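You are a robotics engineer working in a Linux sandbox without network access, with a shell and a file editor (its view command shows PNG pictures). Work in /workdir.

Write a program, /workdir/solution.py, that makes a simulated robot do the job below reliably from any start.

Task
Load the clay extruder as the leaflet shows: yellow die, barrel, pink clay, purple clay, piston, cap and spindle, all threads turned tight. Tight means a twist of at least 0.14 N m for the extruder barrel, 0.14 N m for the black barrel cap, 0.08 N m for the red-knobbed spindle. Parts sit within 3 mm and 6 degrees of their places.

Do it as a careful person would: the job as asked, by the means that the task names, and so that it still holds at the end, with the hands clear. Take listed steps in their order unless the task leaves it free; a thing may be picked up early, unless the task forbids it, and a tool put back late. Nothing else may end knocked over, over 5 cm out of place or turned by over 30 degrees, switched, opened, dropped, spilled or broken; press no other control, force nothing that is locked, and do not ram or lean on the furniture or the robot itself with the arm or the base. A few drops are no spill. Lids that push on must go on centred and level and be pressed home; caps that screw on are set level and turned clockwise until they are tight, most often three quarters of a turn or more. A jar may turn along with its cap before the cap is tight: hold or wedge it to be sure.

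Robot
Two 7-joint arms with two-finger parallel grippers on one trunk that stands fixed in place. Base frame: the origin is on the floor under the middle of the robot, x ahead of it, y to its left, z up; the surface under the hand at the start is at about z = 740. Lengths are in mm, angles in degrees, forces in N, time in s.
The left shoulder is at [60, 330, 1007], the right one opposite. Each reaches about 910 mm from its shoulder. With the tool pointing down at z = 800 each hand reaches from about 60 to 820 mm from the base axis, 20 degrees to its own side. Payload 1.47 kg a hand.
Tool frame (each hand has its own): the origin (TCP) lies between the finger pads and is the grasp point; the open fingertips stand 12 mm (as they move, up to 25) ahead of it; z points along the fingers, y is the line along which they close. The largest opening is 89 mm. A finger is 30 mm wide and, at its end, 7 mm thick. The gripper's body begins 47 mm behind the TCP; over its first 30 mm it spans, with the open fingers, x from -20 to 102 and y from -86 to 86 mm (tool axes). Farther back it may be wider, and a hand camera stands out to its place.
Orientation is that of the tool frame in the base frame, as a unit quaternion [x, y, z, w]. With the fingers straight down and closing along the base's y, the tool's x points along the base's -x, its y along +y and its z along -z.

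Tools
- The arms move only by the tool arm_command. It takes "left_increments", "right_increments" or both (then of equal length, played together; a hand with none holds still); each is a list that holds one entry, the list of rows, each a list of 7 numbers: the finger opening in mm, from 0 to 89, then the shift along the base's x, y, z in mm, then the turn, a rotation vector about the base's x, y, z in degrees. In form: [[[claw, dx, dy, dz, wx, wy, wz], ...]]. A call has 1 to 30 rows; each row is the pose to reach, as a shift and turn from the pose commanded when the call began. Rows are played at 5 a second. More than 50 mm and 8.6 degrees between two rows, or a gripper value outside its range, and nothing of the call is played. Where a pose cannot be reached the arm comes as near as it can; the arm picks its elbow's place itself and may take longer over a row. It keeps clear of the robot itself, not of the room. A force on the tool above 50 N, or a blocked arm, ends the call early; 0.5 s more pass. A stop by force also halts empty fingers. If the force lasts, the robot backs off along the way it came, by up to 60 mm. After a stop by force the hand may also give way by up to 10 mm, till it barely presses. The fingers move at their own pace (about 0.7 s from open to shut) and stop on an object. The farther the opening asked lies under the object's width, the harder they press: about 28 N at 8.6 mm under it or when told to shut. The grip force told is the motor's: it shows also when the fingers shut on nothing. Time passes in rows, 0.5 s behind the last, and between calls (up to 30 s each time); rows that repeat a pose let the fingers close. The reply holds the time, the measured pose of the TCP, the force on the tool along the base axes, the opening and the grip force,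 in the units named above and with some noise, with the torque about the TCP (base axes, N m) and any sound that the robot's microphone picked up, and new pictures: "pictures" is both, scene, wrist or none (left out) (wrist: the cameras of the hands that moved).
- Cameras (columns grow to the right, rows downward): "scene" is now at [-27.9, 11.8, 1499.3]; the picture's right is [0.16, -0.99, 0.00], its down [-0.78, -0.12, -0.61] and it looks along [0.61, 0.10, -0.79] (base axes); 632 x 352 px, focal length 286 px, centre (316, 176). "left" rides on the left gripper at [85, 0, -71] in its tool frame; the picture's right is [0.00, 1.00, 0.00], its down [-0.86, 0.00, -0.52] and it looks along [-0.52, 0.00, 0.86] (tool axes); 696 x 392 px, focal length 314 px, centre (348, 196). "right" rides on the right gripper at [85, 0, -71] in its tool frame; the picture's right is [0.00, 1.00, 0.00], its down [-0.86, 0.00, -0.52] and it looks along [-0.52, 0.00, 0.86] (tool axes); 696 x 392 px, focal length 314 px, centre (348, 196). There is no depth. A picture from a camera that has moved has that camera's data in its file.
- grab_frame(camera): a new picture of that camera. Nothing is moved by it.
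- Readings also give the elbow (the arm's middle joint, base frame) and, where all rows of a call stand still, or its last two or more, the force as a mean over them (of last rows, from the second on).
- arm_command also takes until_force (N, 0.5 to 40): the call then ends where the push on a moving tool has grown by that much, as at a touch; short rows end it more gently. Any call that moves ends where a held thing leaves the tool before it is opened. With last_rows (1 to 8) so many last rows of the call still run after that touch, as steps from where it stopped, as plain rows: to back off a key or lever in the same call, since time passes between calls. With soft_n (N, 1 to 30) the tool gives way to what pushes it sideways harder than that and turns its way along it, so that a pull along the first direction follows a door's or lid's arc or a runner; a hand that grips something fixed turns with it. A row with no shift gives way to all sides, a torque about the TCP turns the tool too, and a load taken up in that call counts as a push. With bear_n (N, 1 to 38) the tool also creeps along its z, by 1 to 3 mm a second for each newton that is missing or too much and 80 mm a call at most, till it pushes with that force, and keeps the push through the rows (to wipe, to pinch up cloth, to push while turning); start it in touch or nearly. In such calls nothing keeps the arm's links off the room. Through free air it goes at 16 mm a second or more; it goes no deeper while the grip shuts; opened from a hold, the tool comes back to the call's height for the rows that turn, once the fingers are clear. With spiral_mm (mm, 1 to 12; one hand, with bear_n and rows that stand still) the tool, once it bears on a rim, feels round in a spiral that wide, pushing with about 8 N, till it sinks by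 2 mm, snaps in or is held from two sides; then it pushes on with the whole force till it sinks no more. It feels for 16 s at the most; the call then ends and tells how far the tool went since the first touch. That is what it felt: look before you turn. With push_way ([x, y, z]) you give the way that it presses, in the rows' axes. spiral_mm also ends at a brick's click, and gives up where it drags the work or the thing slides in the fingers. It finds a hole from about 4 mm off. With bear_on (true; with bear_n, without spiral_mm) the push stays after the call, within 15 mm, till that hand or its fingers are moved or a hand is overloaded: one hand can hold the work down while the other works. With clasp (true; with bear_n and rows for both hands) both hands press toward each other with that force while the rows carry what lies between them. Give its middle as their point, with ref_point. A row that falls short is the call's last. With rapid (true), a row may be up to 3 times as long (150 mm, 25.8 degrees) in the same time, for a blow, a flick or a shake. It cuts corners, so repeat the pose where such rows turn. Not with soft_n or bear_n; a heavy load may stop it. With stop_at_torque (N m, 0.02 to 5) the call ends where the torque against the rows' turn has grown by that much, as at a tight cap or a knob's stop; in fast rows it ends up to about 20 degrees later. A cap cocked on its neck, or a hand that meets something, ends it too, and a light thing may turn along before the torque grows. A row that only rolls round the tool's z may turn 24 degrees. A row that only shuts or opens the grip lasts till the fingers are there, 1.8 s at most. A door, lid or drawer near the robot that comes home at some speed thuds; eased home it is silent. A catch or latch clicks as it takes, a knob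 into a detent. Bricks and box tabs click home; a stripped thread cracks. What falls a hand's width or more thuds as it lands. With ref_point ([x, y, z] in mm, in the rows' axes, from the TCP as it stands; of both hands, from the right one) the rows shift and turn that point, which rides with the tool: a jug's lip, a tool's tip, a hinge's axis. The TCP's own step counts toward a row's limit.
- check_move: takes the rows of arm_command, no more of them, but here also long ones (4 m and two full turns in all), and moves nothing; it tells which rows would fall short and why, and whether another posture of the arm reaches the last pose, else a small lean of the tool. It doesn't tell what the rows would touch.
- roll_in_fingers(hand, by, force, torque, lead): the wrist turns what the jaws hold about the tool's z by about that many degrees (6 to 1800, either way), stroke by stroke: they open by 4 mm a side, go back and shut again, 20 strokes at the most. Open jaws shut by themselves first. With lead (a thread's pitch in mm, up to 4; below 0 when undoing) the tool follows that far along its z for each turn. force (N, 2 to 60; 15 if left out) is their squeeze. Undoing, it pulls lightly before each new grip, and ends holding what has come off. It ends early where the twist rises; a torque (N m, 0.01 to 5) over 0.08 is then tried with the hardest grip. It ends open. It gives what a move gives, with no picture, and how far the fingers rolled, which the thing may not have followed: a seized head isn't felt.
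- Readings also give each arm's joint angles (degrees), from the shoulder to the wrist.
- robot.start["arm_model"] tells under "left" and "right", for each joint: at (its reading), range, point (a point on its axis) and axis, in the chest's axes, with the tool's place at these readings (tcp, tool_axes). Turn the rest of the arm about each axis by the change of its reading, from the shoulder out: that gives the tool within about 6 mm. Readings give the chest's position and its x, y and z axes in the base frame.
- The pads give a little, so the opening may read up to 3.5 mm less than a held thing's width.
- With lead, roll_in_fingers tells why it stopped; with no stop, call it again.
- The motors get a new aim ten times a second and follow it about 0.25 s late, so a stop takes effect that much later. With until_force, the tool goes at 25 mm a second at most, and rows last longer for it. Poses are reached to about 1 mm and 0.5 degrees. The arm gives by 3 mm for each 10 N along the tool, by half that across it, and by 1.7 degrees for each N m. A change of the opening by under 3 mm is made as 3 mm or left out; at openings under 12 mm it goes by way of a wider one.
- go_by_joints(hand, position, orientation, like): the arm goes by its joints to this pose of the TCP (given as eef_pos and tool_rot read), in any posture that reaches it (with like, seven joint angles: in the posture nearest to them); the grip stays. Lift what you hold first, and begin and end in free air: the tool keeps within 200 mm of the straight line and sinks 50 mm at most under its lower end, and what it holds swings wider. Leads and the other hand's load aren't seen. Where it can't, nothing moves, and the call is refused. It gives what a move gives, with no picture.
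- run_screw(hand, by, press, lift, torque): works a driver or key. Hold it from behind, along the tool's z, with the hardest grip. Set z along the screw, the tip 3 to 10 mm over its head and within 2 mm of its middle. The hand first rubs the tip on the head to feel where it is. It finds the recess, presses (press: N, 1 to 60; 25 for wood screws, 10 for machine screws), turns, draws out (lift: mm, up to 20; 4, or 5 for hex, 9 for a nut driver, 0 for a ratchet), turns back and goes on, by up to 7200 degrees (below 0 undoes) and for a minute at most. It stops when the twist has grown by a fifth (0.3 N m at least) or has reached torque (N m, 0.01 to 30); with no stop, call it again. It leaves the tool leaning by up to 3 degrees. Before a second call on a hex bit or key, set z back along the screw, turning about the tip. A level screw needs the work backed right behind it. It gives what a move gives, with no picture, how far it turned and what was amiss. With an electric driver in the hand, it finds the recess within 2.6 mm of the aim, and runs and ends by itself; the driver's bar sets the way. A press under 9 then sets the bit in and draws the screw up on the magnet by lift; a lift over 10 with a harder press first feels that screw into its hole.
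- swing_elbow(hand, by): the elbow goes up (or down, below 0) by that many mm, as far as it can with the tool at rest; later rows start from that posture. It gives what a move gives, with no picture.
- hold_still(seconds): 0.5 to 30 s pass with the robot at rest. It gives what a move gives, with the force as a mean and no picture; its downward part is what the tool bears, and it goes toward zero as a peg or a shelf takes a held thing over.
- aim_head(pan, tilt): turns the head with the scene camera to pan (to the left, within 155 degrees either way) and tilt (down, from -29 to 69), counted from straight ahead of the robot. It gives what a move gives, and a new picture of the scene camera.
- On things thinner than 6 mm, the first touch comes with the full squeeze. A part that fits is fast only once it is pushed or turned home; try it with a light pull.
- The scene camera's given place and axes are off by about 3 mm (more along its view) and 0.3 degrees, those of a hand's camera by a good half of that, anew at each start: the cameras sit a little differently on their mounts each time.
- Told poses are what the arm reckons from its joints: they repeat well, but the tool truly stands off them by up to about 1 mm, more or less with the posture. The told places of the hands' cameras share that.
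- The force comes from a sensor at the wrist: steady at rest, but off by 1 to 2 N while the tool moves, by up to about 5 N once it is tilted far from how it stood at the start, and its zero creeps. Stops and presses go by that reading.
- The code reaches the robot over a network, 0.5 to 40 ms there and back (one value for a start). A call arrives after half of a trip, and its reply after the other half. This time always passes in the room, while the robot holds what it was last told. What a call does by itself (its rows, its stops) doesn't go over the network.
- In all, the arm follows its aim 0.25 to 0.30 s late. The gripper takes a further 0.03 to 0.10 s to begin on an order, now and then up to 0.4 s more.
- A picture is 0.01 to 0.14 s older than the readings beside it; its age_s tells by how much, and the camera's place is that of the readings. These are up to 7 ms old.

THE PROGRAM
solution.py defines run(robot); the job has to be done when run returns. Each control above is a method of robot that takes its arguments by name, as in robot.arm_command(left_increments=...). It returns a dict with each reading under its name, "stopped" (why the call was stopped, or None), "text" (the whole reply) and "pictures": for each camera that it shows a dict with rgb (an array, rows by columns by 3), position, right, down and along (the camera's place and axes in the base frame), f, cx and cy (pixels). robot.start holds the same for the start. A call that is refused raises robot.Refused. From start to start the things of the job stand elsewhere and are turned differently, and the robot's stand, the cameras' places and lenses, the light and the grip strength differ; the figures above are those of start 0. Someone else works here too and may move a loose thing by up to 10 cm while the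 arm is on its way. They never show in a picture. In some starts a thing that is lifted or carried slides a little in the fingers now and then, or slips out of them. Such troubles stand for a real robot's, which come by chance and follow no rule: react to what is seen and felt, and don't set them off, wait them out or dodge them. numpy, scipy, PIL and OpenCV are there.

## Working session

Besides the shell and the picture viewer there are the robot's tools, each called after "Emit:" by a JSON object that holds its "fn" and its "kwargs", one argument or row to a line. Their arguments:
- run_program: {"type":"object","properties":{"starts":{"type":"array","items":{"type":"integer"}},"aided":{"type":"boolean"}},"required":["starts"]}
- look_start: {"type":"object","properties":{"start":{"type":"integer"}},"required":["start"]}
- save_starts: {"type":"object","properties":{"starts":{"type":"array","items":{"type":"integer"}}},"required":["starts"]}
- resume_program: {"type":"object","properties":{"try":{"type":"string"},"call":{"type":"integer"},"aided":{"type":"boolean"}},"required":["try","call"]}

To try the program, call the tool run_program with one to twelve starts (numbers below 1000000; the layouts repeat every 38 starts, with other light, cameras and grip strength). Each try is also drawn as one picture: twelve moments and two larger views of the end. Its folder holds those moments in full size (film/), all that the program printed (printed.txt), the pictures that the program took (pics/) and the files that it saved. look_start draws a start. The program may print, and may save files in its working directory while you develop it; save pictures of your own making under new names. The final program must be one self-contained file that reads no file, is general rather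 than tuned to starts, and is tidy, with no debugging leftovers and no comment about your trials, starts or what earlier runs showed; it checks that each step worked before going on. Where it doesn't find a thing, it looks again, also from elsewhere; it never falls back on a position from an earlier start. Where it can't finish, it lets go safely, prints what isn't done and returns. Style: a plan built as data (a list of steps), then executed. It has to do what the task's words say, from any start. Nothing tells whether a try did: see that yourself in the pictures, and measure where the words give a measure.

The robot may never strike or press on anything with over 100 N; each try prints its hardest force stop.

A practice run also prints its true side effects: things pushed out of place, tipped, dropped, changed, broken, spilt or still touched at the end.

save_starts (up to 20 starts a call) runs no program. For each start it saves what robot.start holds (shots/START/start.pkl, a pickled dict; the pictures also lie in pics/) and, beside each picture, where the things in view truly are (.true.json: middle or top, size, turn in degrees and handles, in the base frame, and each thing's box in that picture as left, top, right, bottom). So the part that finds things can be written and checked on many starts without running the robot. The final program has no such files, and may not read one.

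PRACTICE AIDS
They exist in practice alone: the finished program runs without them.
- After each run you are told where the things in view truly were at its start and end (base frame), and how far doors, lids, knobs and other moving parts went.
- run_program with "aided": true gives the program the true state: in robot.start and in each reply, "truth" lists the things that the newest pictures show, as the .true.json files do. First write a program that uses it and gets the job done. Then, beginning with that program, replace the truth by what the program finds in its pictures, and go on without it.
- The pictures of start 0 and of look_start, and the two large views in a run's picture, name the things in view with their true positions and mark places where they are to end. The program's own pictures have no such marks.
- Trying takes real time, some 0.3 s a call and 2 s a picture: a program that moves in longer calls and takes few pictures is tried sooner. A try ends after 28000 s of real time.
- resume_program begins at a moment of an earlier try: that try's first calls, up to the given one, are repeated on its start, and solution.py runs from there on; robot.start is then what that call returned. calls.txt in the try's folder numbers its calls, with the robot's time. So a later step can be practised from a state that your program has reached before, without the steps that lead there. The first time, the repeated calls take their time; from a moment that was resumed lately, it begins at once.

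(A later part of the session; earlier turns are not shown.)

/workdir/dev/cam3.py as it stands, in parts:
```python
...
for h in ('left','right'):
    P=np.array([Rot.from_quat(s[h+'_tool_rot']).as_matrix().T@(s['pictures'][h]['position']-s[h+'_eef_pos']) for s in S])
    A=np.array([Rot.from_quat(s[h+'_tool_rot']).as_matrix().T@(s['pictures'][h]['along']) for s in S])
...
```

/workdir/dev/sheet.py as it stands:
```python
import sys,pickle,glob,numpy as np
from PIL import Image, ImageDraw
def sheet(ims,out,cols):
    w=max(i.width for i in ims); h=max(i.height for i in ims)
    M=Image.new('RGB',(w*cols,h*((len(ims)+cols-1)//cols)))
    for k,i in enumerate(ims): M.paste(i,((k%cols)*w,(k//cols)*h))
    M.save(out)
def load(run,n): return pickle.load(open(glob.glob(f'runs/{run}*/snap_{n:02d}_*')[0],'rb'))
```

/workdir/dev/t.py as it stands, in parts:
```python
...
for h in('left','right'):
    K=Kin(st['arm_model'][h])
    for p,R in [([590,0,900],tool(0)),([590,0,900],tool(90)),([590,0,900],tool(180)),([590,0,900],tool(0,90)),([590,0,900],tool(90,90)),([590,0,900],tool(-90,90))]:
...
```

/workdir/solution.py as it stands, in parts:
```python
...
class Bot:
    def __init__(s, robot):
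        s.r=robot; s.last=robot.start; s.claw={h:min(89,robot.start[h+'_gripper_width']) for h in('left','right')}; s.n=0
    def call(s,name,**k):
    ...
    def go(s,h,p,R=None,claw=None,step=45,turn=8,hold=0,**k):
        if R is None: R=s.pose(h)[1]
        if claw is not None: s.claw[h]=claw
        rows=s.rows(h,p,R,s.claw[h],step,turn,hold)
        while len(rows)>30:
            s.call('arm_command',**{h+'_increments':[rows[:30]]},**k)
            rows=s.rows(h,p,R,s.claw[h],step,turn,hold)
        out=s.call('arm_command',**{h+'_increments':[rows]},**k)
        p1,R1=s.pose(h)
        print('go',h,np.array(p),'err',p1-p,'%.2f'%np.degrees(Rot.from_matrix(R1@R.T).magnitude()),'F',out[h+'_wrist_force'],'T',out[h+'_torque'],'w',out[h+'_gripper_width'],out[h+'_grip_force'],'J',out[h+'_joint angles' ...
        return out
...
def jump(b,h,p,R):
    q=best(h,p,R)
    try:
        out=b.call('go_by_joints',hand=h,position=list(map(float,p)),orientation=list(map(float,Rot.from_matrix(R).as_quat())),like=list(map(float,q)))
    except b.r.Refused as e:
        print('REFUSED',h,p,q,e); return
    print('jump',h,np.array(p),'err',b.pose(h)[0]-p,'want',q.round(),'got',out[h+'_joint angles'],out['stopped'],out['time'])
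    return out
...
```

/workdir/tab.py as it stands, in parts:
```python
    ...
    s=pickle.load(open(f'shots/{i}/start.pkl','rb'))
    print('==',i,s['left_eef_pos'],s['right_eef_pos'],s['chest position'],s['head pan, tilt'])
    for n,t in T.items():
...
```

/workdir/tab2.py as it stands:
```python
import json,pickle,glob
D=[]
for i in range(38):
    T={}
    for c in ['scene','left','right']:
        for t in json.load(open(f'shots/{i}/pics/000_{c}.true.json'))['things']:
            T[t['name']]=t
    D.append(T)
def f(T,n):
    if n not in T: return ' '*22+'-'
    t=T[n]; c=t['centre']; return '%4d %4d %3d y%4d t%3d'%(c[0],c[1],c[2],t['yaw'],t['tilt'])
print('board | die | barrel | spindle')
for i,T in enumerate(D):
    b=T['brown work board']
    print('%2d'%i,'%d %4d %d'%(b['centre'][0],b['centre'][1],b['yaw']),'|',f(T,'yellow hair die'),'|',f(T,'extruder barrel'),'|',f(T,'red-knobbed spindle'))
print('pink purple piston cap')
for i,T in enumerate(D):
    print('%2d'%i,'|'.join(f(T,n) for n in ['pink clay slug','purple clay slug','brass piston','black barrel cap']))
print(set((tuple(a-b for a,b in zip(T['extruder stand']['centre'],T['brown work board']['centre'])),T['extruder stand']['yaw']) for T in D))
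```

View /workdir/v/a.png

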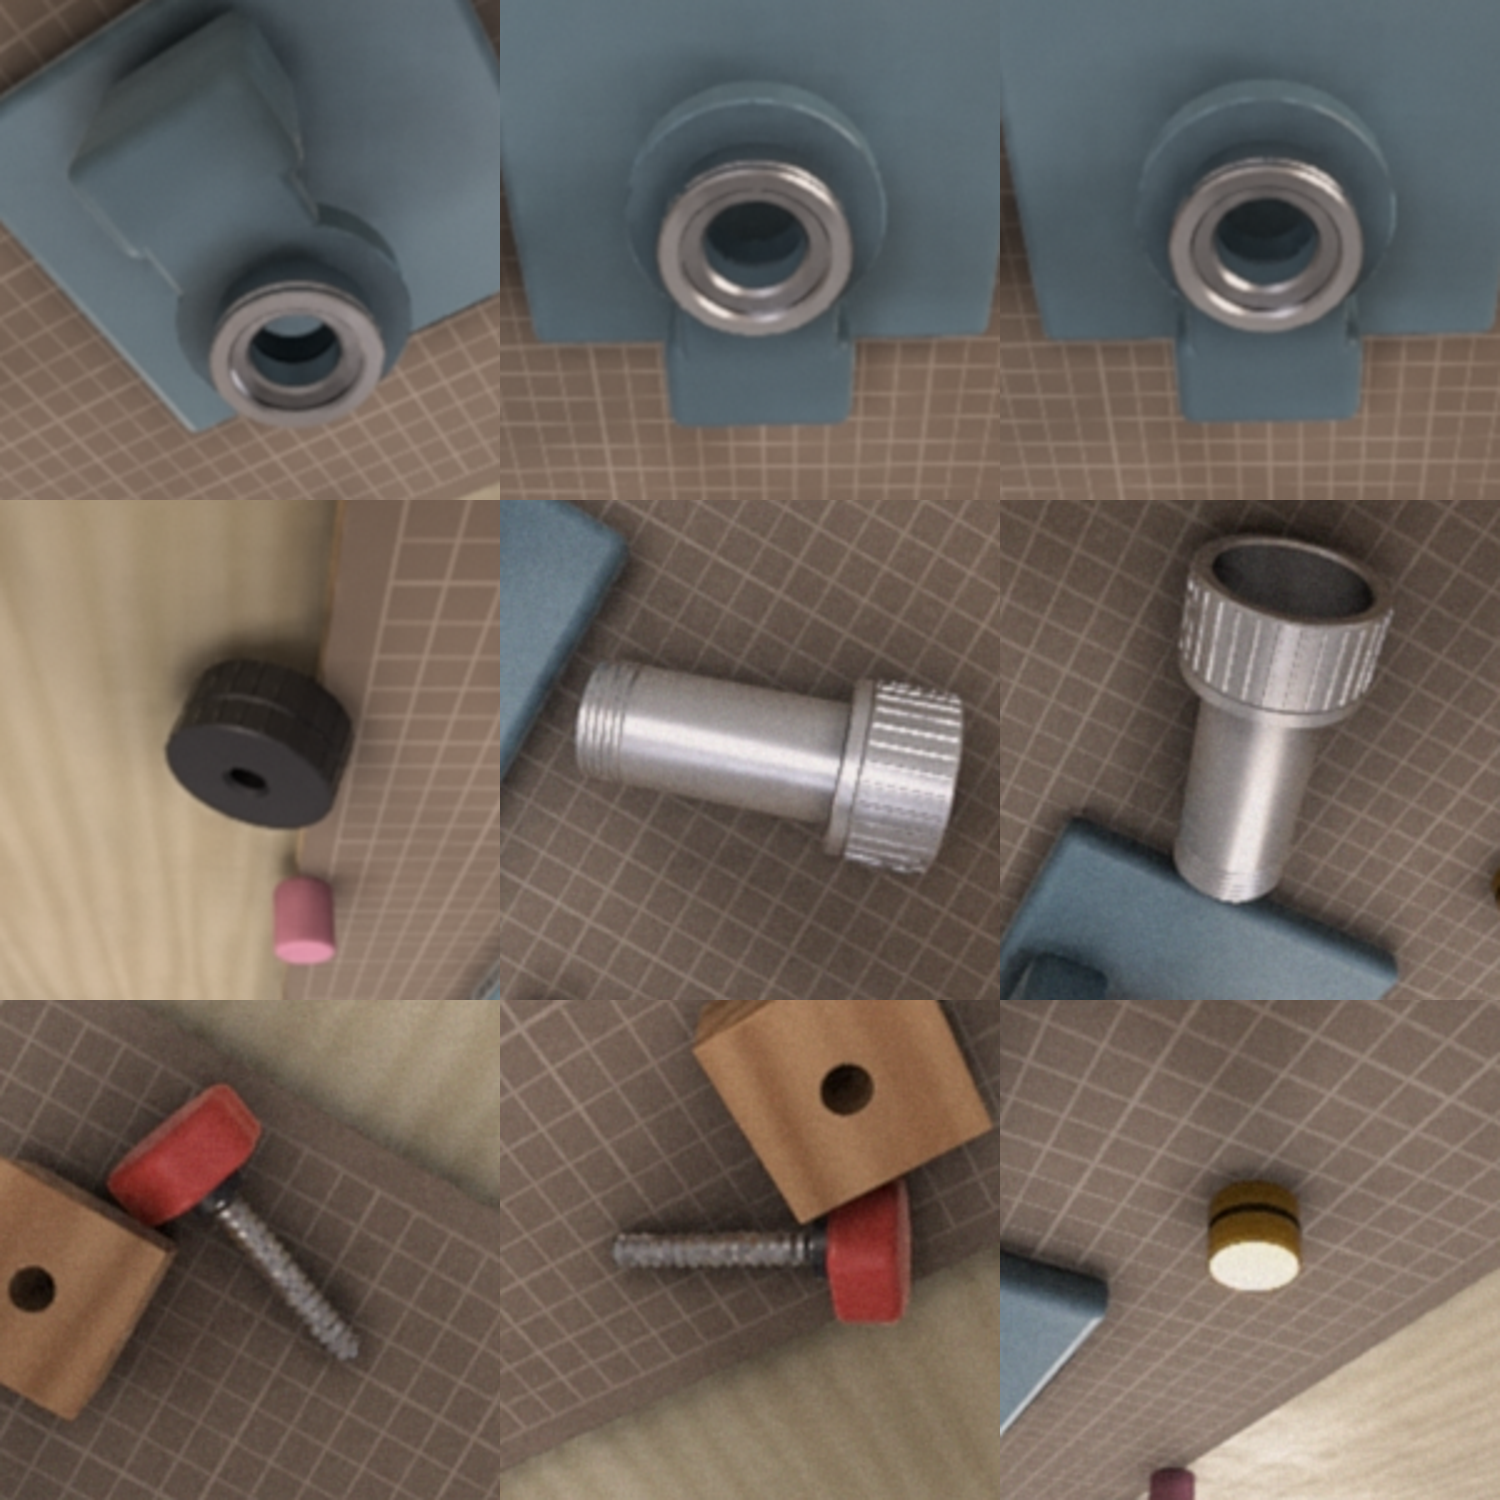

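View /workdir/v/b.png

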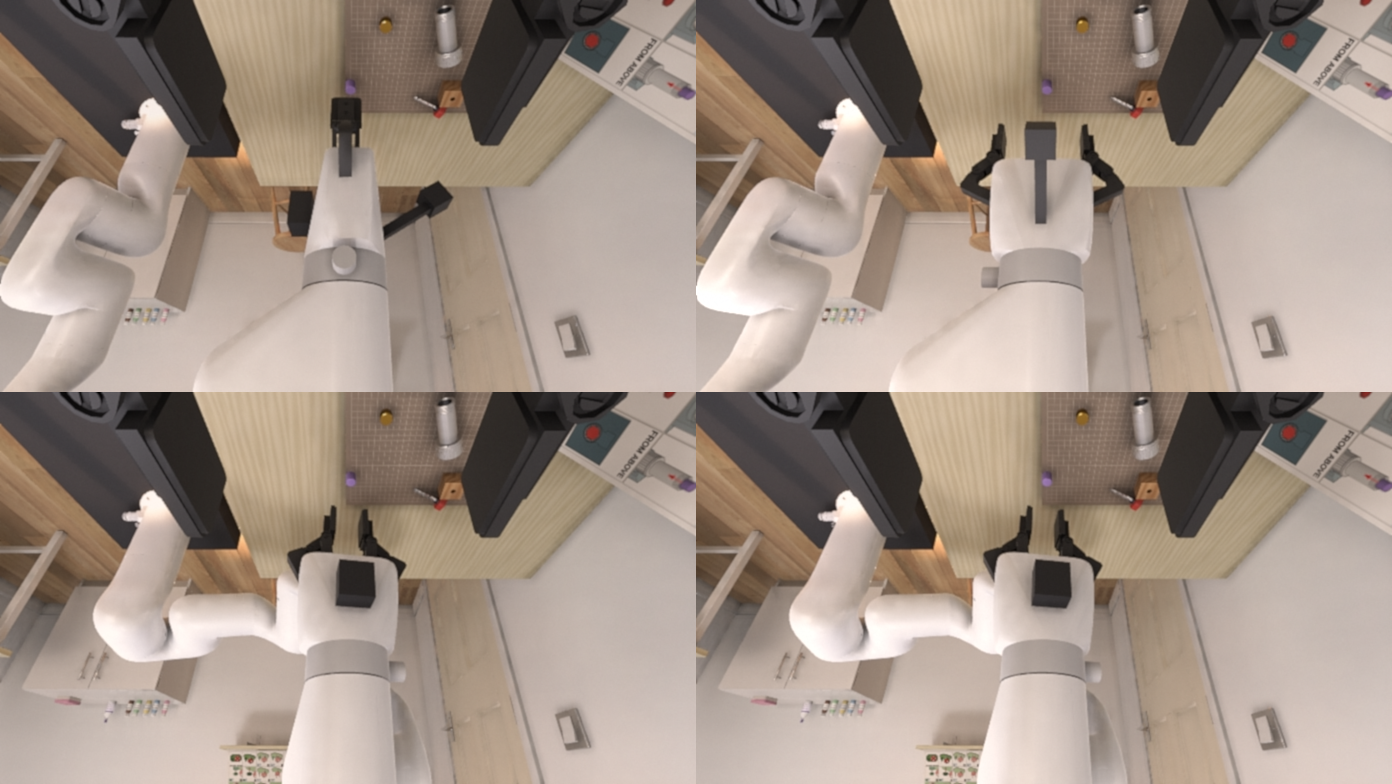

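```bash
cd /workdir; mkdir -p src
cat > src/a_geometry.py <<'E'
import cv2
import numpy as np
from scipy import ndimage
from scipy.optimize import least_squares
from scipy.spatial.transform import Rotation

X, Y, Z = np.eye(3)


class Failed(Exception):
    """A step, or one attempt at it, did not work."""


# ------------------------------------------------------------------ geometry

def unit(v):
    return np.asarray(v, float) / np.maximum(np.linalg.norm(v, axis=-1, keepdims=True), 1e-9)


def turn(axis, degrees):
    return Rotation.from_rotvec(np.asarray(axis, float) * degrees, degrees=True).as_matrix()


def angle(a, b):
    return float(np.degrees(np.arccos(np.clip(unit(a) @ unit(b), -1, 1))))


def bearing(v):
    return float(np.degrees(np.arctan2(v[1], v[0])))


def heading(degrees):
    return turn(Z, degrees) @ X


def swing(a, b):
    """The shortest rotation that takes direction a to direction b."""
    return Rotation.align_vectors([b], [a])[0].as_matrix()


class Pose:
    """A rigid frame. The operator @ chains frames or maps points."""

    def __init__(self, p=(0, 0, 0), R=np.eye(3)):
        self.p, self.R = np.array(p, float), np.array(R, float)
        self.x, self.y, self.z = self.R.T

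    def __matmul__(self, other):
        if isinstance(other, Pose):
            return Pose(self @ other.p, self.R @ other.R)
        return np.asarray(other, float) @ self.R.T + self.p

    def inv(self):
        return Pose(-self.R.T @ self.p, self.R.T)

    def shifted(self, by):
        return Pose(self.p + by, self.R)

    def turned(self, R, about=None):
        about = self.p if about is None else np.asarray(about)
        return Pose(about + R @ (self.p - about), R @ self.R)

    def nudged(self, d):
        """Shifted by d[:3] and turned by the rotation vector d[3:], in its own axes."""
        return self @ Pose(d[:3], turn(d[3:], 1))

    def way_to(self, other):
        """Shift and rotation vector, in base axes, from this frame to the other."""
        spin = Rotation.from_matrix(other.R @ self.R.T).as_rotvec(degrees=True)
        return np.r_[other.p - self.p, spin]


def tool_axes(camera_side, pitch=0.0):
    """Fingers down and the camera toward that bearing, then pitched up toward it."""
    return turn(Z, camera_side) @ turn(Y, -pitch) @ turn(X, 180)

E
cat > src/c_arm.py <<'E'

# ---------------------------------------------------------------------- arms

UPPER_ARM = np.array([52.5, 0, 293.0])
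FOREARM = np.array([-77.5, 0, 342.5])
WRIST_TO_TCP = np.array([-76.0, 0, 246.8])
STRAIGHT_ELBOW = 23.0
TRAVEL_HEIGHT = 1010.0
TRAVEL_REACH = 560.0
OPEN = 89.0


class Arm:
    """One arm with its gripper and camera."""

    def __init__(self, cell, name):
        self.cell, self.name = cell, name
        start = cell.robot.start
        model = start["arm_model"][name]
        self.shoulder = np.add(model["point"][0], start["chest position"])
        self.limits = np.array(model["range"], float)
        self.limits[3, 0] = STRAIGHT_ELBOW
        self.signs = np.where(np.arange(7) % 2, 1, np.sign(model["axis"][0][2]))
        self.side = np.sign(self.shoulder[1])
        self.opening = OPEN
        self.mount = CAMERA_MOUNT

    def read(self, what):
        return np.array(self.cell.reading[f"{self.name}_{what}"], float)

    @property
    def pose(self):
        return Pose(self.read("eef_pos"), Rotation.from_quat(self.read("tool_rot")).as_matrix())

    @property
    def width(self):
        return float(self.read("gripper_width"))

    def outward(self, point):
        return bearing(np.asarray(point) - self.shoulder)

    def posture(self, pose, near=None):
        """The most comfortable joint angles for a pose and their cost; (None, inf) if out of reach."""
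        def about(axis, radians):
            return Rotation.from_rotvec(np.outer(radians, axis))

        roll = np.radians(np.tile(np.arange(-168, 169, 4.0), 2))
        branch = np.repeat([1, -1], len(roll) // 2)
        hand = Rotation.from_matrix(pose.R) * about(Z, np.pi - roll)
        reach = pose.p - hand.apply(WRIST_TO_TCP) - self.shoulder
        a, b = np.linalg.norm(UPPER_ARM), np.linalg.norm(FOREARM)
        bend = ((reach ** 2).sum(1) - a * a - b * b) / (2 * a * b)
        elbow = np.radians(angle(UPPER_ARM, FOREARM)) + np.arccos(np.clip(bend, -1, 1))
        in_forearm = about(Y, -elbow).apply(UPPER_ARM) + FOREARM
        in_hand = hand.inv().apply(reach)
        cosine = in_forearm[:, 2] / np.hypot(in_hand[:, 0], in_hand[:, 2])
        nod = branch * np.arccos(np.clip(cosine, -1, 1)) - np.arctan2(in_hand[:, 0], in_hand[:, 2])
        across = about(Y, nod).apply(in_hand)
        twist = np.arctan2(0, in_forearm[:, 0]) - np.arctan2(across[:, 1], across[:, 0])
        upper = hand * about(Y, -nod) * about(Z, -twist) * about(Y, -elbow)
        first, rest = upper.as_euler("ZYZ"), np.c_[elbow, twist, nod, roll]
        flipped = first * [1, -1, 1] + [np.pi, 0, np.pi]
        joints = np.degrees(np.r_[np.c_[first, rest], np.c_[flipped, rest]]) * self.signs
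        joints = (joints + 180) % 360 - 180
        margin = np.minimum(joints - self.limits[:, 0], self.limits[:, 1] - joints).min(1)
        elbow_drop = np.tile(a - upper.apply(UPPER_ARM)[:, 2], 2)
        cost = (elbow_drop / 5 + 2 * np.maximum(0, 35 - margin)
                + 0.1 * abs(joints[:, [2, 4]]).sum(1))
        if near is not None:
            cost = cost + abs(joints - near).sum(1)
        cost[~np.tile((abs(bend) < 1) & (abs(cosine) < 1), 2) | (margin < 10)] = np.inf
        cost[elbow_drop > a] = np.inf
        best = cost.argmin()
        return (joints[best] if np.isfinite(cost[best]) else None), cost[best]

    def strain(self, *poses):
        return max(self.posture(pose)[1] for pose in poses)

    def play(self, steps, **options):
        rows = [[float(self.opening), *map(float, step)] for step in steps]
        return self.cell.call("arm_command", **{f"{self.name}_increments": [rows]}, **options)

    def glide(self, way, stride=40.0, rest=0, **options):
        """A straight move by a shift and a rotation vector. Returns why it stopped early, if it did."""
        way = np.r_[way, np.zeros(6 - len(way))]
        count = max(np.linalg.norm(way[:3]) / stride, np.linalg.norm(way[3:]) / 8, 1)
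        count = min(int(np.ceil(count)), 30 - rest)
        shares = np.r_[np.arange(1, count + 1) / count, np.ones(rest)]
        return self.play(np.outer(shares, way), **options)["stopped"]

    def move(self, pose, stride=40.0, **options):
        """A straight move through free air, which has to arrive."""
        stopped = self.glide(self.pose.way_to(pose), stride, **options)
        miss = self.pose.way_to(pose)
        if stopped or np.linalg.norm(miss[:3]) > 6 or np.linalg.norm(miss[3:]) > 3:
            raise Failed(f"the {self.name} arm did not arrive ({stopped or 'out of reach'})")

    def settle(self, pose, within=0.25):
        """Trim away what a move has left over."""
        for _ in range(5):
            miss = self.pose.way_to(pose)
            if np.linalg.norm(miss[:3]) < within and np.linalg.norm(miss[3:]) < 0.3:
                break
            self.glide(miss, stride=10, rest=2)

    def grip(self, opening):
        self.opening = float(np.clip(opening, 0, OPEN))
        self.glide([0, 0, 0], rest=4)

    def above(self, pose):
        """The place over a pose, drawn in toward the shoulder, where the arm can swing freely."""
        out = (pose.p - self.shoulder) * [1, 1, 0]
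        for reach in TRAVEL_REACH - np.arange(0, 200, 40):
            p = self.shoulder + unit(out) * min(np.linalg.norm(out), reach)
            high = Pose([p[0], p[1], max(pose.p[2], TRAVEL_HEIGHT)], pose.R)
            if np.isfinite(self.strain(high)):
                break
        return high

    def over(self, pose):
        """The way between a pose and its place above: up first, as far as the arm reaches."""
        high = self.above(pose)
        for share in np.linspace(0, 1, 6):
            p = pose.p + (high.p - pose.p) * [share, share, 0.6 + 0.4 * share]
            if self.strain(Pose(p, pose.R)) < self.strain(pose) + 25:
                break
        return Pose(p, pose.R), high

    def rise(self):
        for pose in self.over(self.pose):
            if np.linalg.norm(pose.p - self.pose.p) > 15:
                self.glide(self.pose.way_to(pose))

    def travel(self, pose):
        """Go up, swing over into a good posture, and come down to the pose."""
        goal = self.posture(pose)[0]
        if goal is None:
            raise Failed(f"the {self.name} arm cannot reach there")
        self.rise()
        low, high = self.over(pose)
        joints = self.posture(high, near=goal)[0]
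        if joints is None:
            raise Failed(f"the {self.name} arm cannot get over that place")
        self.cell.call("go_by_joints", hand=self.name, position=high.p.tolist(),
                       orientation=Rotation.from_matrix(high.R).as_quat().tolist(),
                       like=joints.tolist())
        for stop in (low, pose):
            if np.linalg.norm(stop.p - self.pose.p) > 3:
                self.move(stop)

    def park(self):
        home = Pose(self.shoulder * [1, 1, 0] + [330, 30 * self.side, TRAVEL_HEIGHT], tool_axes(0))
        if np.linalg.norm(self.pose.p - home.p) > 20:
            self.travel(home)

    def viewpoint(self, target, distance, camera_side, pitch):
        """The tool pose that has the target in the clear upper middle of the picture."""
        camera = Pose(R=tool_axes(camera_side, pitch)) @ self.mount
        return Pose(target - camera @ (unit([0, -0.08, 1]) * distance), tool_axes(camera_side, pitch))

E
cat > dev/e3.py <<'E'
import pickle
np.set_printoptions(precision=1, suppress=True, linewidth=200)
CAMERA_MOUNT = Pose([85, 0, -71], turn(Y, -31.13) @ turn(Z, 90))
class Cell:
    def __init__(s, robot):
        s.robot=robot; s.reading=robot.start; s.n=0
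        s.arms=[Arm(s,'left'),Arm(s,'right')]
    def call(s,name,**k):
        try: out=getattr(s.robot,name)(**k)
        except s.robot.Refused as e: raise Failed(str(e))
        if 'left_eef_pos' in out: s.reading=out
        return out
    def snap(s,arm,tag):
        out=arm.play([[0]*6],pictures='wrist')
        pickle.dump(dict(pic=out['pictures'][arm.name],truth=out.get('truth'),pose=(arm.pose.p,arm.pose.R),width=arm.width,hand=arm.name,joints=arm.read('joint angles')),open('snap_%02d_%s.pkl'%(s.n,tag),'wb')); s.n+=1
def run(robot):
    c=Cell(robot)
    T={t['name']:np.array(t['centre']) for t in robot.start['truth']}
    for a in c.arms: a.park()
    for a in c.arms:
        a.travel(a.viewpoint(np.array([610,170*a.side,745]),400,0,31)); c.snap(a,'survey')
    T.update({t['name']:np.array(t['centre']) for t in c.reading['truth']})
    for a in c.arms: a.park()
    for a in c.arms:
        for n in ['extruder stand','yellow hair die','extruder barrel','pink clay slug','purple clay slug','brass piston','black barrel cap','red-knobbed spindle']:
            if n not in T or (T[n][1]>=0)!=(a.side>0): continue
            t=T[n]+([8,0,30] if 'stand' in n else 0)
            v=a.viewpoint(t,215,a.outward(t),26)
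            try:
                a.travel(v.shifted(v.y*60)); c.snap(a,n.split()[-2 if 'slug' in n else -1])
                a.move(v.shifted(-v.y*60)); c.snap(a,n.split()[-2 if 'slug' in n else -1])
            except Failed as e: print(n,e,a.read('joint angles'))
        a.park()
E
cat src/a_geometry.py src/c_arm.py dev/e3.py > solution.py; python3 -c "
exec(open('solution.py').read()); print(CAMERA_MOUNT.R.T, tool_axes(0,31))"
```

```text
[[ 0.   1.   0. ]
 [-0.9  0.  -0.5]
 [-0.5  0.   0.9]] [[ 0.9 -0.   0.5]
 [ 0.  -1.  -0. ]
 [ 0.5  0.  -0.9]]
```

Emit:
{"fn": "run_program", "kwargs": {
  "starts": [5,19],
  "aided": true
}}

```text
start 5: the program ran to its end; ended at 100 s after 74 calls; force stops 0; side effects: none; picture: runs/006_start5/film.png
truly, at the start (base frame, mm): yellow hair die middle [751.0, 111.0, 751.0], turned 44.0 degrees; pink clay slug middle [479.0, -189.0, 760.0], turned 126.0 degrees; purple clay slug middle [450.0, -132.0, 760.0], turned 29.0 degrees; brass piston middle [458.0, -42.0, 757.0], turned 4.0 degrees; extruder barrel middle [727.0, -279.0, 768.0], turned -37.0 degrees; black barrel cap middle [469.0, 10.0, 758.0], turned 21.0 degrees; red-knobbed spindle middle [580.0, -294.0, 760.0], turned 62.0 degrees; extruder stand middle [581.0, -50.0, 783.0], turned -90.0 degrees; brown work board middle [595.0, -50.0, 759.0], turned -90.0 degrees; green rope die middle [640.0, 105.0, 754.0], turned -90.0 degrees; red ribbon die middle [695.0, 135.0, 754.0], turned -90.0 degrees
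truly, at the end (base frame, mm): pink clay slug middle [479.0, -189.0, 760.0], turned 126.0 degrees; purple clay slug middle [450.0, -132.0, 760.0], turned 29.0 degrees; brass piston middle [458.0, -42.0, 757.0], turned 4.0 degrees; extruder barrel middle [727.0, -279.0, 768.0], turned -37.0 degrees; black barrel cap middle [469.0, 10.0, 758.0], turned 21.0 degrees; red-knobbed spindle middle [580.0, -294.0, 760.0], turned 62.0 degrees; clay doughnut middle [540.0, 530.0, 749.0], turned 90.0 degrees; charm tin middle [550.0, 620.0, 750.0], turned -100.0 degrees; green rope die middle [640.0, 105.0, 754.0], turned -90.0 degrees; extruder stand middle [581.0, -50.0, 783.0], turned -90.0 degrees

start 19: the program ran to its end; ended at 111 s after 74 calls; force stops 0; side effects: none; picture: runs/006_start19/film.png
truly, at the start (base frame, mm): yellow hair die middle [607.0, 204.0, 754.0], turned 25.0 degrees; pink clay slug middle [420.0, -69.0, 749.0], turned -80.0 degrees; purple clay slug middle [521.0, -91.0, 760.0], turned -105.0 degrees; brass piston middle [419.0, 133.0, 748.0], turned 152.0 degrees; extruder barrel middle [777.0, 116.0, 759.0], turned -7.0 degrees; black barrel cap middle [505.0, 242.0, 758.0], turned 37.0 degrees; red-knobbed spindle middle [561.0, -264.0, 760.0], turned -114.0 degrees; extruder stand middle [581.0, 0.0, 783.0], turned -90.0 degrees; green rope die middle [640.0, 155.0, 754.0], turned -90.0 degrees; brown work board middle [595.0, 0.0, 759.0], turned -90.0 degrees; red ribbon die middle [695.0, 185.0, 754.0], turned -90.0 degrees
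truly, at the end (base frame, mm): yellow hair die middle [607.0, 204.0, 754.0], turned 25.0 degrees; pink clay slug middle [420.0, -69.0, 749.0], turned -80.0 degrees; purple clay slug middle [521.0, -91.0, 760.0], turned -105.0 degrees; brass piston middle [419.0, 133.0, 748.0], turned 152.0 degrees; extruder barrel middle [777.0, 116.0, 759.0], turned -7.0 degrees; black barrel cap middle [505.0, 242.0, 758.0], turned 37.0 degrees; red-knobbed spindle middle [561.0, -264.0, 760.0], turned -114.0 degrees; clay doughnut middle [540.0, 580.0, 749.0], turned 90.0 degrees; green rope die middle [640.0, 155.0, 754.0], turned -90.0 degrees; red ribbon die middle [695.0, 185.0, 754.0], turned -90.0 degrees; charm tin middle [550.0, 670.0, 750.0], turned -100.0 degrees
```

Emit:
{"fn": "run_program", "kwargs": {
  "starts": [0,4,9,11,17,20,24,25,33,36],
  "aided": true
}}

```text
start 0: the program ran to its end; ended at 104 s after 74 calls; force stops 0; side effects: none; picture: runs/007_start0/film.png
truly, at the start (base frame, mm): yellow hair die middle [697.0, 182.0, 754.0], turned 118.0 degrees; pink clay slug middle [479.0, 169.0, 760.0], turned -135.0 degrees; purple clay slug middle [418.0, 139.0, 751.0], turned -155.0 degrees; brass piston middle [487.0, -95.0, 757.0], turned 167.0 degrees; extruder barrel middle [755.0, 133.0, 765.0], turned 45.0 degrees; black barrel cap middle [471.0, 106.0, 758.0], turned 99.0 degrees; red-knobbed spindle middle [742.0, -124.0, 755.0], turned 160.0 degrees; extruder stand middle [581.0, 100.0, 783.0], turned -90.0 degrees; green rope die middle [640.0, 255.0, 754.0], turned -90.0 degrees; brown work board middle [595.0, 100.0, 759.0], turned -90.0 degrees; red ribbon die middle [695.0, 285.0, 754.0], turned -90.0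 degrees
truly, at the end (base frame, mm): yellow hair die middle [697.0, 182.0, 754.0], turned 118.0 degrees; pink clay slug middle [479.0, 169.0, 760.0], turned -135.0 degrees; purple clay slug middle [418.0, 139.0, 751.0], turned -155.0 degrees; brass piston middle [487.0, -95.0, 757.0], turned 167.0 degrees; extruder barrel middle [755.0, 133.0, 765.0], turned 45.0 degrees; black barrel cap middle [471.0, 106.0, 758.0], turned 99.0 degrees; red-knobbed spindle middle [742.0, -124.0, 755.0], turned 160.0 degrees; green rope die middle [640.0, 255.0, 754.0], turned -90.0 degrees; red ribbon die middle [695.0, 285.0, 754.0], turned -90.0 degrees; extruder stand middle [581.0, 100.0, 783.0], turned -90.0 degrees; brown work board middle [595.0, 100.0, 759.0], turned -90.0 degrees; clay doughnut middle [540.0, 680.0, 749.0], turned 90.0 degrees

start 4: the program ran to its end; ended at 94 s after 74 calls; force stops 0; side effects: none; picture: runs/007_start4/film.png
truly, at the start (base frame, mm): yellow hair die middle [593.0, 227.0, 754.0], turned 39.0 degrees; pink clay slug middle [473.0, 94.0, 760.0], turned 75.0 degrees; purple clay slug middle [530.0, -154.0, 760.0], turned 60.0 degrees; brass piston middle [423.0, 207.0, 750.0], turned 88.0 degrees; extruder barrel middle [722.0, 151.0, 768.0], turned 58.0 degrees; black barrel cap middle [462.0, 152.0, 758.0], turned -117.0 degrees; red-knobbed spindle middle [640.0, -209.0, 756.0], turned -59.0 degrees; extruder stand middle [581.0, 100.0, 783.0], turned -90.0 degrees; brown work board middle [595.0, 100.0, 759.0], turned -90.0 degrees; green rope die middle [640.0, 255.0, 754.0], turned -90.0 degrees; red ribbon die middle [695.0, 285.0, 754.0], turned -90.0 degrees
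truly, at the end (base frame, mm): yellow hair die middle [593.0, 227.0, 754.0], turned 39.0 degrees; pink clay slug middle [473.0, 94.0, 760.0], turned 75.0 degrees; purple clay slug middle [530.0, -154.0, 760.0], turned 60.0 degrees; brass piston middle [423.0, 207.0, 750.0], turned 88.0 degrees; extruder barrel middle [722.0, 151.0, 768.0], turned 58.0 degrees; black barrel cap middle [462.0, 152.0, 758.0], turned -117.0 degrees; red-knobbed spindle middle [640.0, -209.0, 756.0], turned -59.0 degrees; green rope die middle [640.0, 255.0, 754.0], turned -90.0 degrees; extruder stand middle [581.0, 100.0, 783.0], turned -90.0 degrees; brown work board middle [595.0, 100.0, 759.0], turned -90.0 degrees; clay doughnut middle [540.0, 680.0, 749.0], turned 90.0 degrees

start 9: the program ran to its end; ended at 103 s after 74 calls; force stops 0; side effects: none; picture: runs/007_start9/film.png
truly, at the start (base frame, mm): yellow hair die middle [750.0, 131.0, 752.0], turned -87.0 degrees; pink clay slug middle [462.0, 35.0, 760.0], turned 83.0 degrees; purple clay slug middle [420.0, -129.0, 751.0], turned 51.0 degrees; brass piston middle [424.0, -174.0, 748.0], turned 165.0 degrees; extruder barrel middle [711.0, -94.0, 768.0], turned -92.0 degrees; black barrel cap middle [454.0, 88.0, 758.0], turned 40.0 degrees; red-knobbed spindle middle [609.0, -379.0, 751.0], turned -49.0 degrees; green rope die middle [640.0, 105.0, 754.0], turned -90.0 degrees; extruder stand middle [581.0, -50.0, 783.0], turned -90.0 degrees; brown work board middle [595.0, -50.0, 759.0], turned -90.0 degrees; red ribbon die middle [695.0, 135.0, 754.0], turned -90.0 degrees
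truly, at the end (base frame, mm): pink clay slug middle [462.0, 35.0, 760.0], turned 83.0 degrees; purple clay slug middle [420.0, -129.0, 751.0], turned 51.0 degrees; brass piston middle [424.0, -174.0, 748.0], turned 165.0 degrees; extruder barrel middle [711.0, -94.0, 768.0], turned -92.0 degrees; black barrel cap middle [454.0, 88.0, 758.0], turned 40.0 degrees; red-knobbed spindle middle [609.0, -379.0, 751.0], turned -49.0 degrees; clay doughnut middle [540.0, 530.0, 749.0], turned 90.0 degrees; charm tin middle [550.0, 620.0, 750.0], turned -100.0 degrees; extruder stand middle [581.0, -50.0, 783.0], turned -90.0 degrees

start 11: the program ran to its end; ended at 100 s after 74 calls; force stops 0; side effects: none; picture: runs/007_start11/film.png
truly, at the start (base frame, mm): yellow hair die middle [743.0, 69.0, 754.0], turned -85.0 degrees; pink clay slug middle [452.0, -88.0, 760.0], turned 29.0 degrees; purple clay slug middle [450.0, -179.0, 760.0], turned -154.0 degrees; brass piston middle [491.0, -58.0, 757.0], turned -94.0 degrees; extruder barrel middle [699.0, -257.0, 768.0], turned 142.0 degrees; black barrel cap middle [472.0, 20.0, 758.0], turned 6.0 degrees; red-knobbed spindle middle [612.0, -331.0, 760.0], turned 171.0 degrees; green rope die middle [640.0, 105.0, 754.0], turned -90.0 degrees; extruder stand middle [581.0, -50.0, 783.0], turned -90.0 degrees; brown work board middle [595.0, -50.0, 759.0], turned -90.0 degrees; red ribbon die middle [695.0, 135.0, 754.0], turned -90.0 degrees
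truly, at the end (base frame, mm): pink clay slug middle [452.0, -88.0, 760.0], turned 29.0 degrees; purple clay slug middle [450.0, -179.0, 760.0], turned -154.0 degrees; brass piston middle [491.0, -58.0, 757.0], turned -94.0 degrees; extruder barrel middle [699.0, -257.0, 768.0], turned 142.0 degrees; black barrel cap middle [472.0, 20.0, 758.0], turned 6.0 degrees; red-knobbed spindle middle [612.0, -331.0, 760.0], turned 171.0 degrees; clay doughnut middle [540.0, 530.0, 749.0], turned 90.0 degrees; charm tin middle [550.0, 620.0, 750.0], turned -100.0 degrees; green rope die middle [640.0, 105.0, 754.0], turned -90.0 degrees; extruder stand middle [581.0, -50.0, 783.0], turned -90.0 degrees

start 17: the program ran to its end; ended at 107 s after 74 calls; force stops 0; side effects: none; picture: runs/007_start17/film.png
truly, at the start (base frame, mm): yellow hair die middle [582.0, 199.0, 754.0], turned -101.0 degrees; pink clay slug middle [449.0, 115.0, 760.0], turned -57.0 degrees; purple clay slug middle [423.0, -73.0, 751.0], turned 34.0 degrees; brass piston middle [522.0, 233.0, 757.0], turned -78.0 degrees; extruder barrel middle [749.0, -64.0, 764.0], turned 62.0 degrees; black barrel cap middle [510.0, 309.0, 758.0], turned 35.0 degrees; red-knobbed spindle middle [745.0, -175.0, 756.0], turned 24.0 degrees; extruder stand middle [581.0, 50.0, 783.0], turned -90.0 degrees; green rope die middle [640.0, 205.0, 754.0], turned -90.0 degrees; brown work board middle [595.0, 50.0, 759.0], turned -90.0 degrees; red ribbon die middle [695.0, 235.0, 754.0], turned -90.0 degrees
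truly, at the end (base frame, mm): yellow hair die middle [582.0, 199.0, 754.0], turned -101.0 degrees; pink clay slug middle [449.0, 115.0, 760.0], turned -57.0 degrees; purple clay slug middle [423.0, -73.0, 751.0], turned 34.0 degrees; brass piston middle [522.0, 233.0, 757.0], turned -78.0 degrees; extruder barrel middle [749.0, -64.0, 764.0], turned 62.0 degrees; black barrel cap middle [510.0, 309.0, 758.0], turned 35.0 degrees; red-knobbed spindle middle [745.0, -175.0, 756.0], turned 24.0 degrees; clay doughnut middle [540.0, 630.0, 749.0], turned 90.0 degrees; extruder stand middle [581.0, 50.0, 783.0], turned -90.0 degrees

start 20: the program ran to its end; ended at 105 s after 74 calls; force stops 0; side effects: none; picture: runs/007_start20/film.png
truly, at the start (base frame, mm): yellow hair die middle [750.0, 105.0, 752.0], turned 112.0 degrees; pink clay slug middle [534.0, 396.0, 760.0], turned 58.0 degrees; purple clay slug middle [528.0, -194.0, 760.0], turned -58.0 degrees; brass piston middle [481.0, 24.0, 757.0], turned -18.0 degrees; extruder barrel middle [661.0, -69.0, 768.0], turned 180.0 degrees; black barrel cap middle [553.0, 222.0, 758.0], turned -2.0 degrees; red-knobbed spindle middle [699.0, -139.0, 760.0], turned 125.0 degrees; extruder stand middle [581.0, 100.0, 783.0], turned -90.0 degrees; brown work board middle [595.0, 100.0, 759.0], turned -90.0 degrees; green rope die middle [640.0, 255.0, 754.0], turned -90.0 degrees; red ribbon die middle [695.0, 285.0, 754.0], turned -90.0 degrees
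truly, at the end (base frame, mm): pink clay slug middle [534.0, 396.0, 760.0], turned 58.0 degrees; purple clay slug middle [528.0, -194.0, 760.0], turned -58.0 degrees; brass piston middle [481.0, 24.0, 757.0], turned -18.0 degrees; extruder barrel middle [661.0, -69.0, 768.0], turned 180.0 degrees; black barrel cap middle [553.0, 222.0, 758.0], turned -2.0 degrees; red-knobbed spindle middle [699.0, -139.0, 760.0], turned 125.0 degrees; green rope die middle [640.0, 255.0, 754.0], turned -90.0 degrees; red ribbon die middle [695.0, 285.0, 754.0], turned -90.0 degrees; extruder stand middle [581.0, 100.0, 783.0], turned -90.0 degrees; brown work board middle [595.0, 100.0, 759.0], turned -90.0 degrees; clay doughnut middle [540.0, 680.0, 749.0], turned 90.0 degrees

start 24: the program ran to its end; ended at 100 s after 74 calls; force stops 0; side effects: none; picture: runs/007_start24/film.png
truly, at the start (base frame, mm): yellow hair die middle [751.0, 64.0, 751.0], turned 127.0 degrees; pink clay slug middle [470.0, 311.0, 760.0], turned 135.0 degrees; purple clay slug middle [485.0, 24.0, 760.0], turned 40.0 degrees; brass piston middle [417.0, -56.0, 748.0], turned 149.0 degrees; extruder barrel middle [705.0, -131.0, 768.0], turned 61.0 degrees; black barrel cap middle [532.0, 328.0, 758.0], turned 28.0 degrees; red-knobbed spindle middle [696.0, -213.0, 760.0], turned 133.0 degrees; extruder stand middle [581.0, 50.0, 783.0], turned -90.0 degrees; brown work board middle [595.0, 50.0, 759.0], turned -90.0 degrees; green rope die middle [640.0, 205.0, 754.0], turned -90.0 degrees; red ribbon die middle [695.0, 235.0, 754.0], turned -90.0 degrees
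truly, at the end (base frame, mm): pink clay slug middle [470.0, 311.0, 760.0], turned 135.0 degrees; brass piston middle [417.0, -56.0, 748.0], turned 149.0 degrees; extruder barrel middle [705.0, -131.0, 768.0], turned 61.0 degrees; black barrel cap middle [532.0, 328.0, 758.0], turned 28.0 degrees; red-knobbed spindle middle [696.0, -213.0, 760.0], turned 133.0 degrees; green rope die middle [640.0, 205.0, 754.0], turned -90.0 degrees; clay doughnut middle [540.0, 630.0, 749.0], turned 90.0 degrees; extruder stand middle [581.0, 50.0, 783.0], turned -90.0 degrees

start 25: the program ran to its end; ended at 107 s after 74 calls; force stops 0; side effects: none; picture: runs/007_start25/film.png
truly, at the start (base frame, mm): yellow hair die middle [642.0, 162.0, 754.0], turned 136.0 degrees; pink clay slug middle [477.0, -145.0, 760.0], turned 34.0 degrees; purple clay slug middle [485.0, -15.0, 760.0], turned -46.0 degrees; brass piston middle [516.0, -156.0, 757.0], turned -102.0 degrees; extruder barrel middle [754.0, -59.0, 763.0], turned -31.0 degrees; black barrel cap middle [473.0, 212.0, 758.0], turned 27.0 degrees; red-knobbed spindle middle [658.0, -229.0, 760.0], turned -165.0 degrees; extruder stand middle [581.0, 50.0, 783.0], turned -90.0 degrees; brown work board middle [595.0, 50.0, 759.0], turned -90.0 degrees; green rope die middle [640.0, 205.0, 754.0], turned -90.0 degrees; red ribbon die middle [695.0, 235.0, 754.0], turned -90.0 degrees
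truly, at the end (base frame, mm): yellow hair die middle [642.0, 162.0, 754.0], turned 136.0 degrees; pink clay slug middle [477.0, -145.0, 760.0], turned 34.0 degrees; purple clay slug middle [485.0, -15.0, 760.0], turned -46.0 degrees; brass piston middle [516.0, -156.0, 757.0], turned -102.0 degrees; extruder barrel middle [754.0, -59.0, 763.0], turned -31.0 degrees; black barrel cap middle [473.0, 212.0, 758.0], turned 27.0 degrees; red-knobbed spindle middle [658.0, -229.0, 760.0], turned -165.0 degrees; green rope die middle [640.0, 205.0, 754.0], turned -90.0 degrees; clay doughnut middle [540.0, 630.0, 749.0], turned 90.0 degrees; red ribbon die middle [695.0, 235.0, 754.0], turned -90.0 degrees; extruder stand middle [581.0, 50.0, 783.0], turned -90.0 degrees

start 33: the program ran to its end; ended at 110 s after 74 calls; force stops 0; side effects: none; picture: runs/007_start33/film.png
truly, at the start (base frame, mm): yellow hair die middle [739.0, 50.0, 754.0], turned 2.0 degrees; pink clay slug middle [495.0, -138.0, 760.0], turned -168.0 degrees; purple clay slug middle [432.0, 70.0, 749.0], turned 90.0 degrees; brass piston middle [418.0, -46.0, 748.0], turned 127.0 degrees; extruder barrel middle [618.0, -62.0, 768.0], turned -114.0 degrees; black barrel cap middle [440.0, 187.0, 757.0], turned 99.0 degrees; red-knobbed spindle middle [605.0, -281.0, 751.0], turned -39.0 degrees; extruder stand middle [581.0, 50.0, 783.0], turned -90.0 degrees; green rope die middle [640.0, 205.0, 754.0], turned -90.0 degrees; brown work board middle [595.0, 50.0, 759.0], turned -90.0 degrees; red ribbon die middle [695.0, 235.0, 754.0], turned -90.0 degrees
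truly, at the end (base frame, mm): yellow hair die middle [739.0, 50.0, 754.0], turned 2.0 degrees; pink clay slug middle [495.0, -138.0, 760.0], turned -168.0 degrees; purple clay slug middle [432.0, 70.0, 749.0], turned 90.0 degrees; brass piston middle [418.0, -46.0, 748.0], turned 127.0 degrees; extruder barrel middle [618.0, -62.0, 768.0], turned -114.0 degrees; black barrel cap middle [440.0, 187.0, 757.0], turned 99.0 degrees; red-knobbed spindle middle [605.0, -281.0, 751.0], turned -39.0 degrees; green rope die middle [640.0, 205.0, 754.0], turned -90.0 degrees; clay doughnut middle [540.0, 630.0, 749.0], turned 90.0 degrees; red ribbon die middle [695.0, 235.0, 754.0], turned -90.0 degrees; extruder stand middle [581.0, 50.0, 783.0], turned -90.0 degrees

start 36: the program ran to its end; ended at 102 s after 74 calls; force stops 0; side effects: none; picture: runs/007_start36/film.png
truly, at the start (base frame, mm): yellow hair die middle [726.0, 119.0, 754.0], turned 160.0 degrees; pink clay slug middle [472.0, 337.0, 751.0], turned 164.0 degrees; purple clay slug middle [509.0, -122.0, 760.0], turned -114.0 degrees; brass piston middle [475.0, -76.0, 750.0], turned 88.0 degrees; extruder barrel middle [624.0, -74.0, 768.0], turned -130.0 degrees; black barrel cap middle [559.0, 388.0, 758.0], turned -15.0 degrees; red-knobbed spindle middle [746.0, -136.0, 760.0], turned -48.0 degrees; extruder stand middle [631.0, 150.0, 783.0], turned -90.0 degrees; brown work board middle [645.0, 150.0, 759.0], turned -90.0 degrees; green rope die middle [690.0, 305.0, 754.0], turned -90.0 degrees
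truly, at the end (base frame, mm): brass piston middle [475.0, -76.0, 750.0], turned 88.0 degrees; extruder barrel middle [624.0, -74.0, 768.0], turned -130.0 degrees; black barrel cap middle [559.0, 388.0, 758.0], turned -15.0 degrees; red-knobbed spindle middle [746.0, -136.0, 760.0], turned -48.0 degrees; green rope die middle [690.0, 305.0, 754.0], turned -90.0 degrees; extruder stand middle [631.0, 150.0, 783.0], turned -90.0 degrees; brown work board middle [645.0, 150.0, 759.0], turned -90.0 degrees
```

```bash
cd /workdir; cat runs/00[67]_*/printed.txt; ls -d runs/00[67]*; PYTHONPATH=dev python3 -c "
from sheet import *
fs=sorted(glob.glob('runs/00[67]_*/snap_0[01]_survey.pkl'))
sheet([Image.fromarray(pickle.load(open(f,'rb'))['pic']['rgb']).resize((464,261),Image.LANCZOS) for f in fs],'v/a.png',4)
"
```

```text
runs/006_start19
runs/006_start5
runs/007_start0
runs/007_start11
runs/007_start17
runs/007_start20
runs/007_start24
runs/007_start25
runs/007_start33
runs/007_start36
runs/007_start4
runs/007_start9
```

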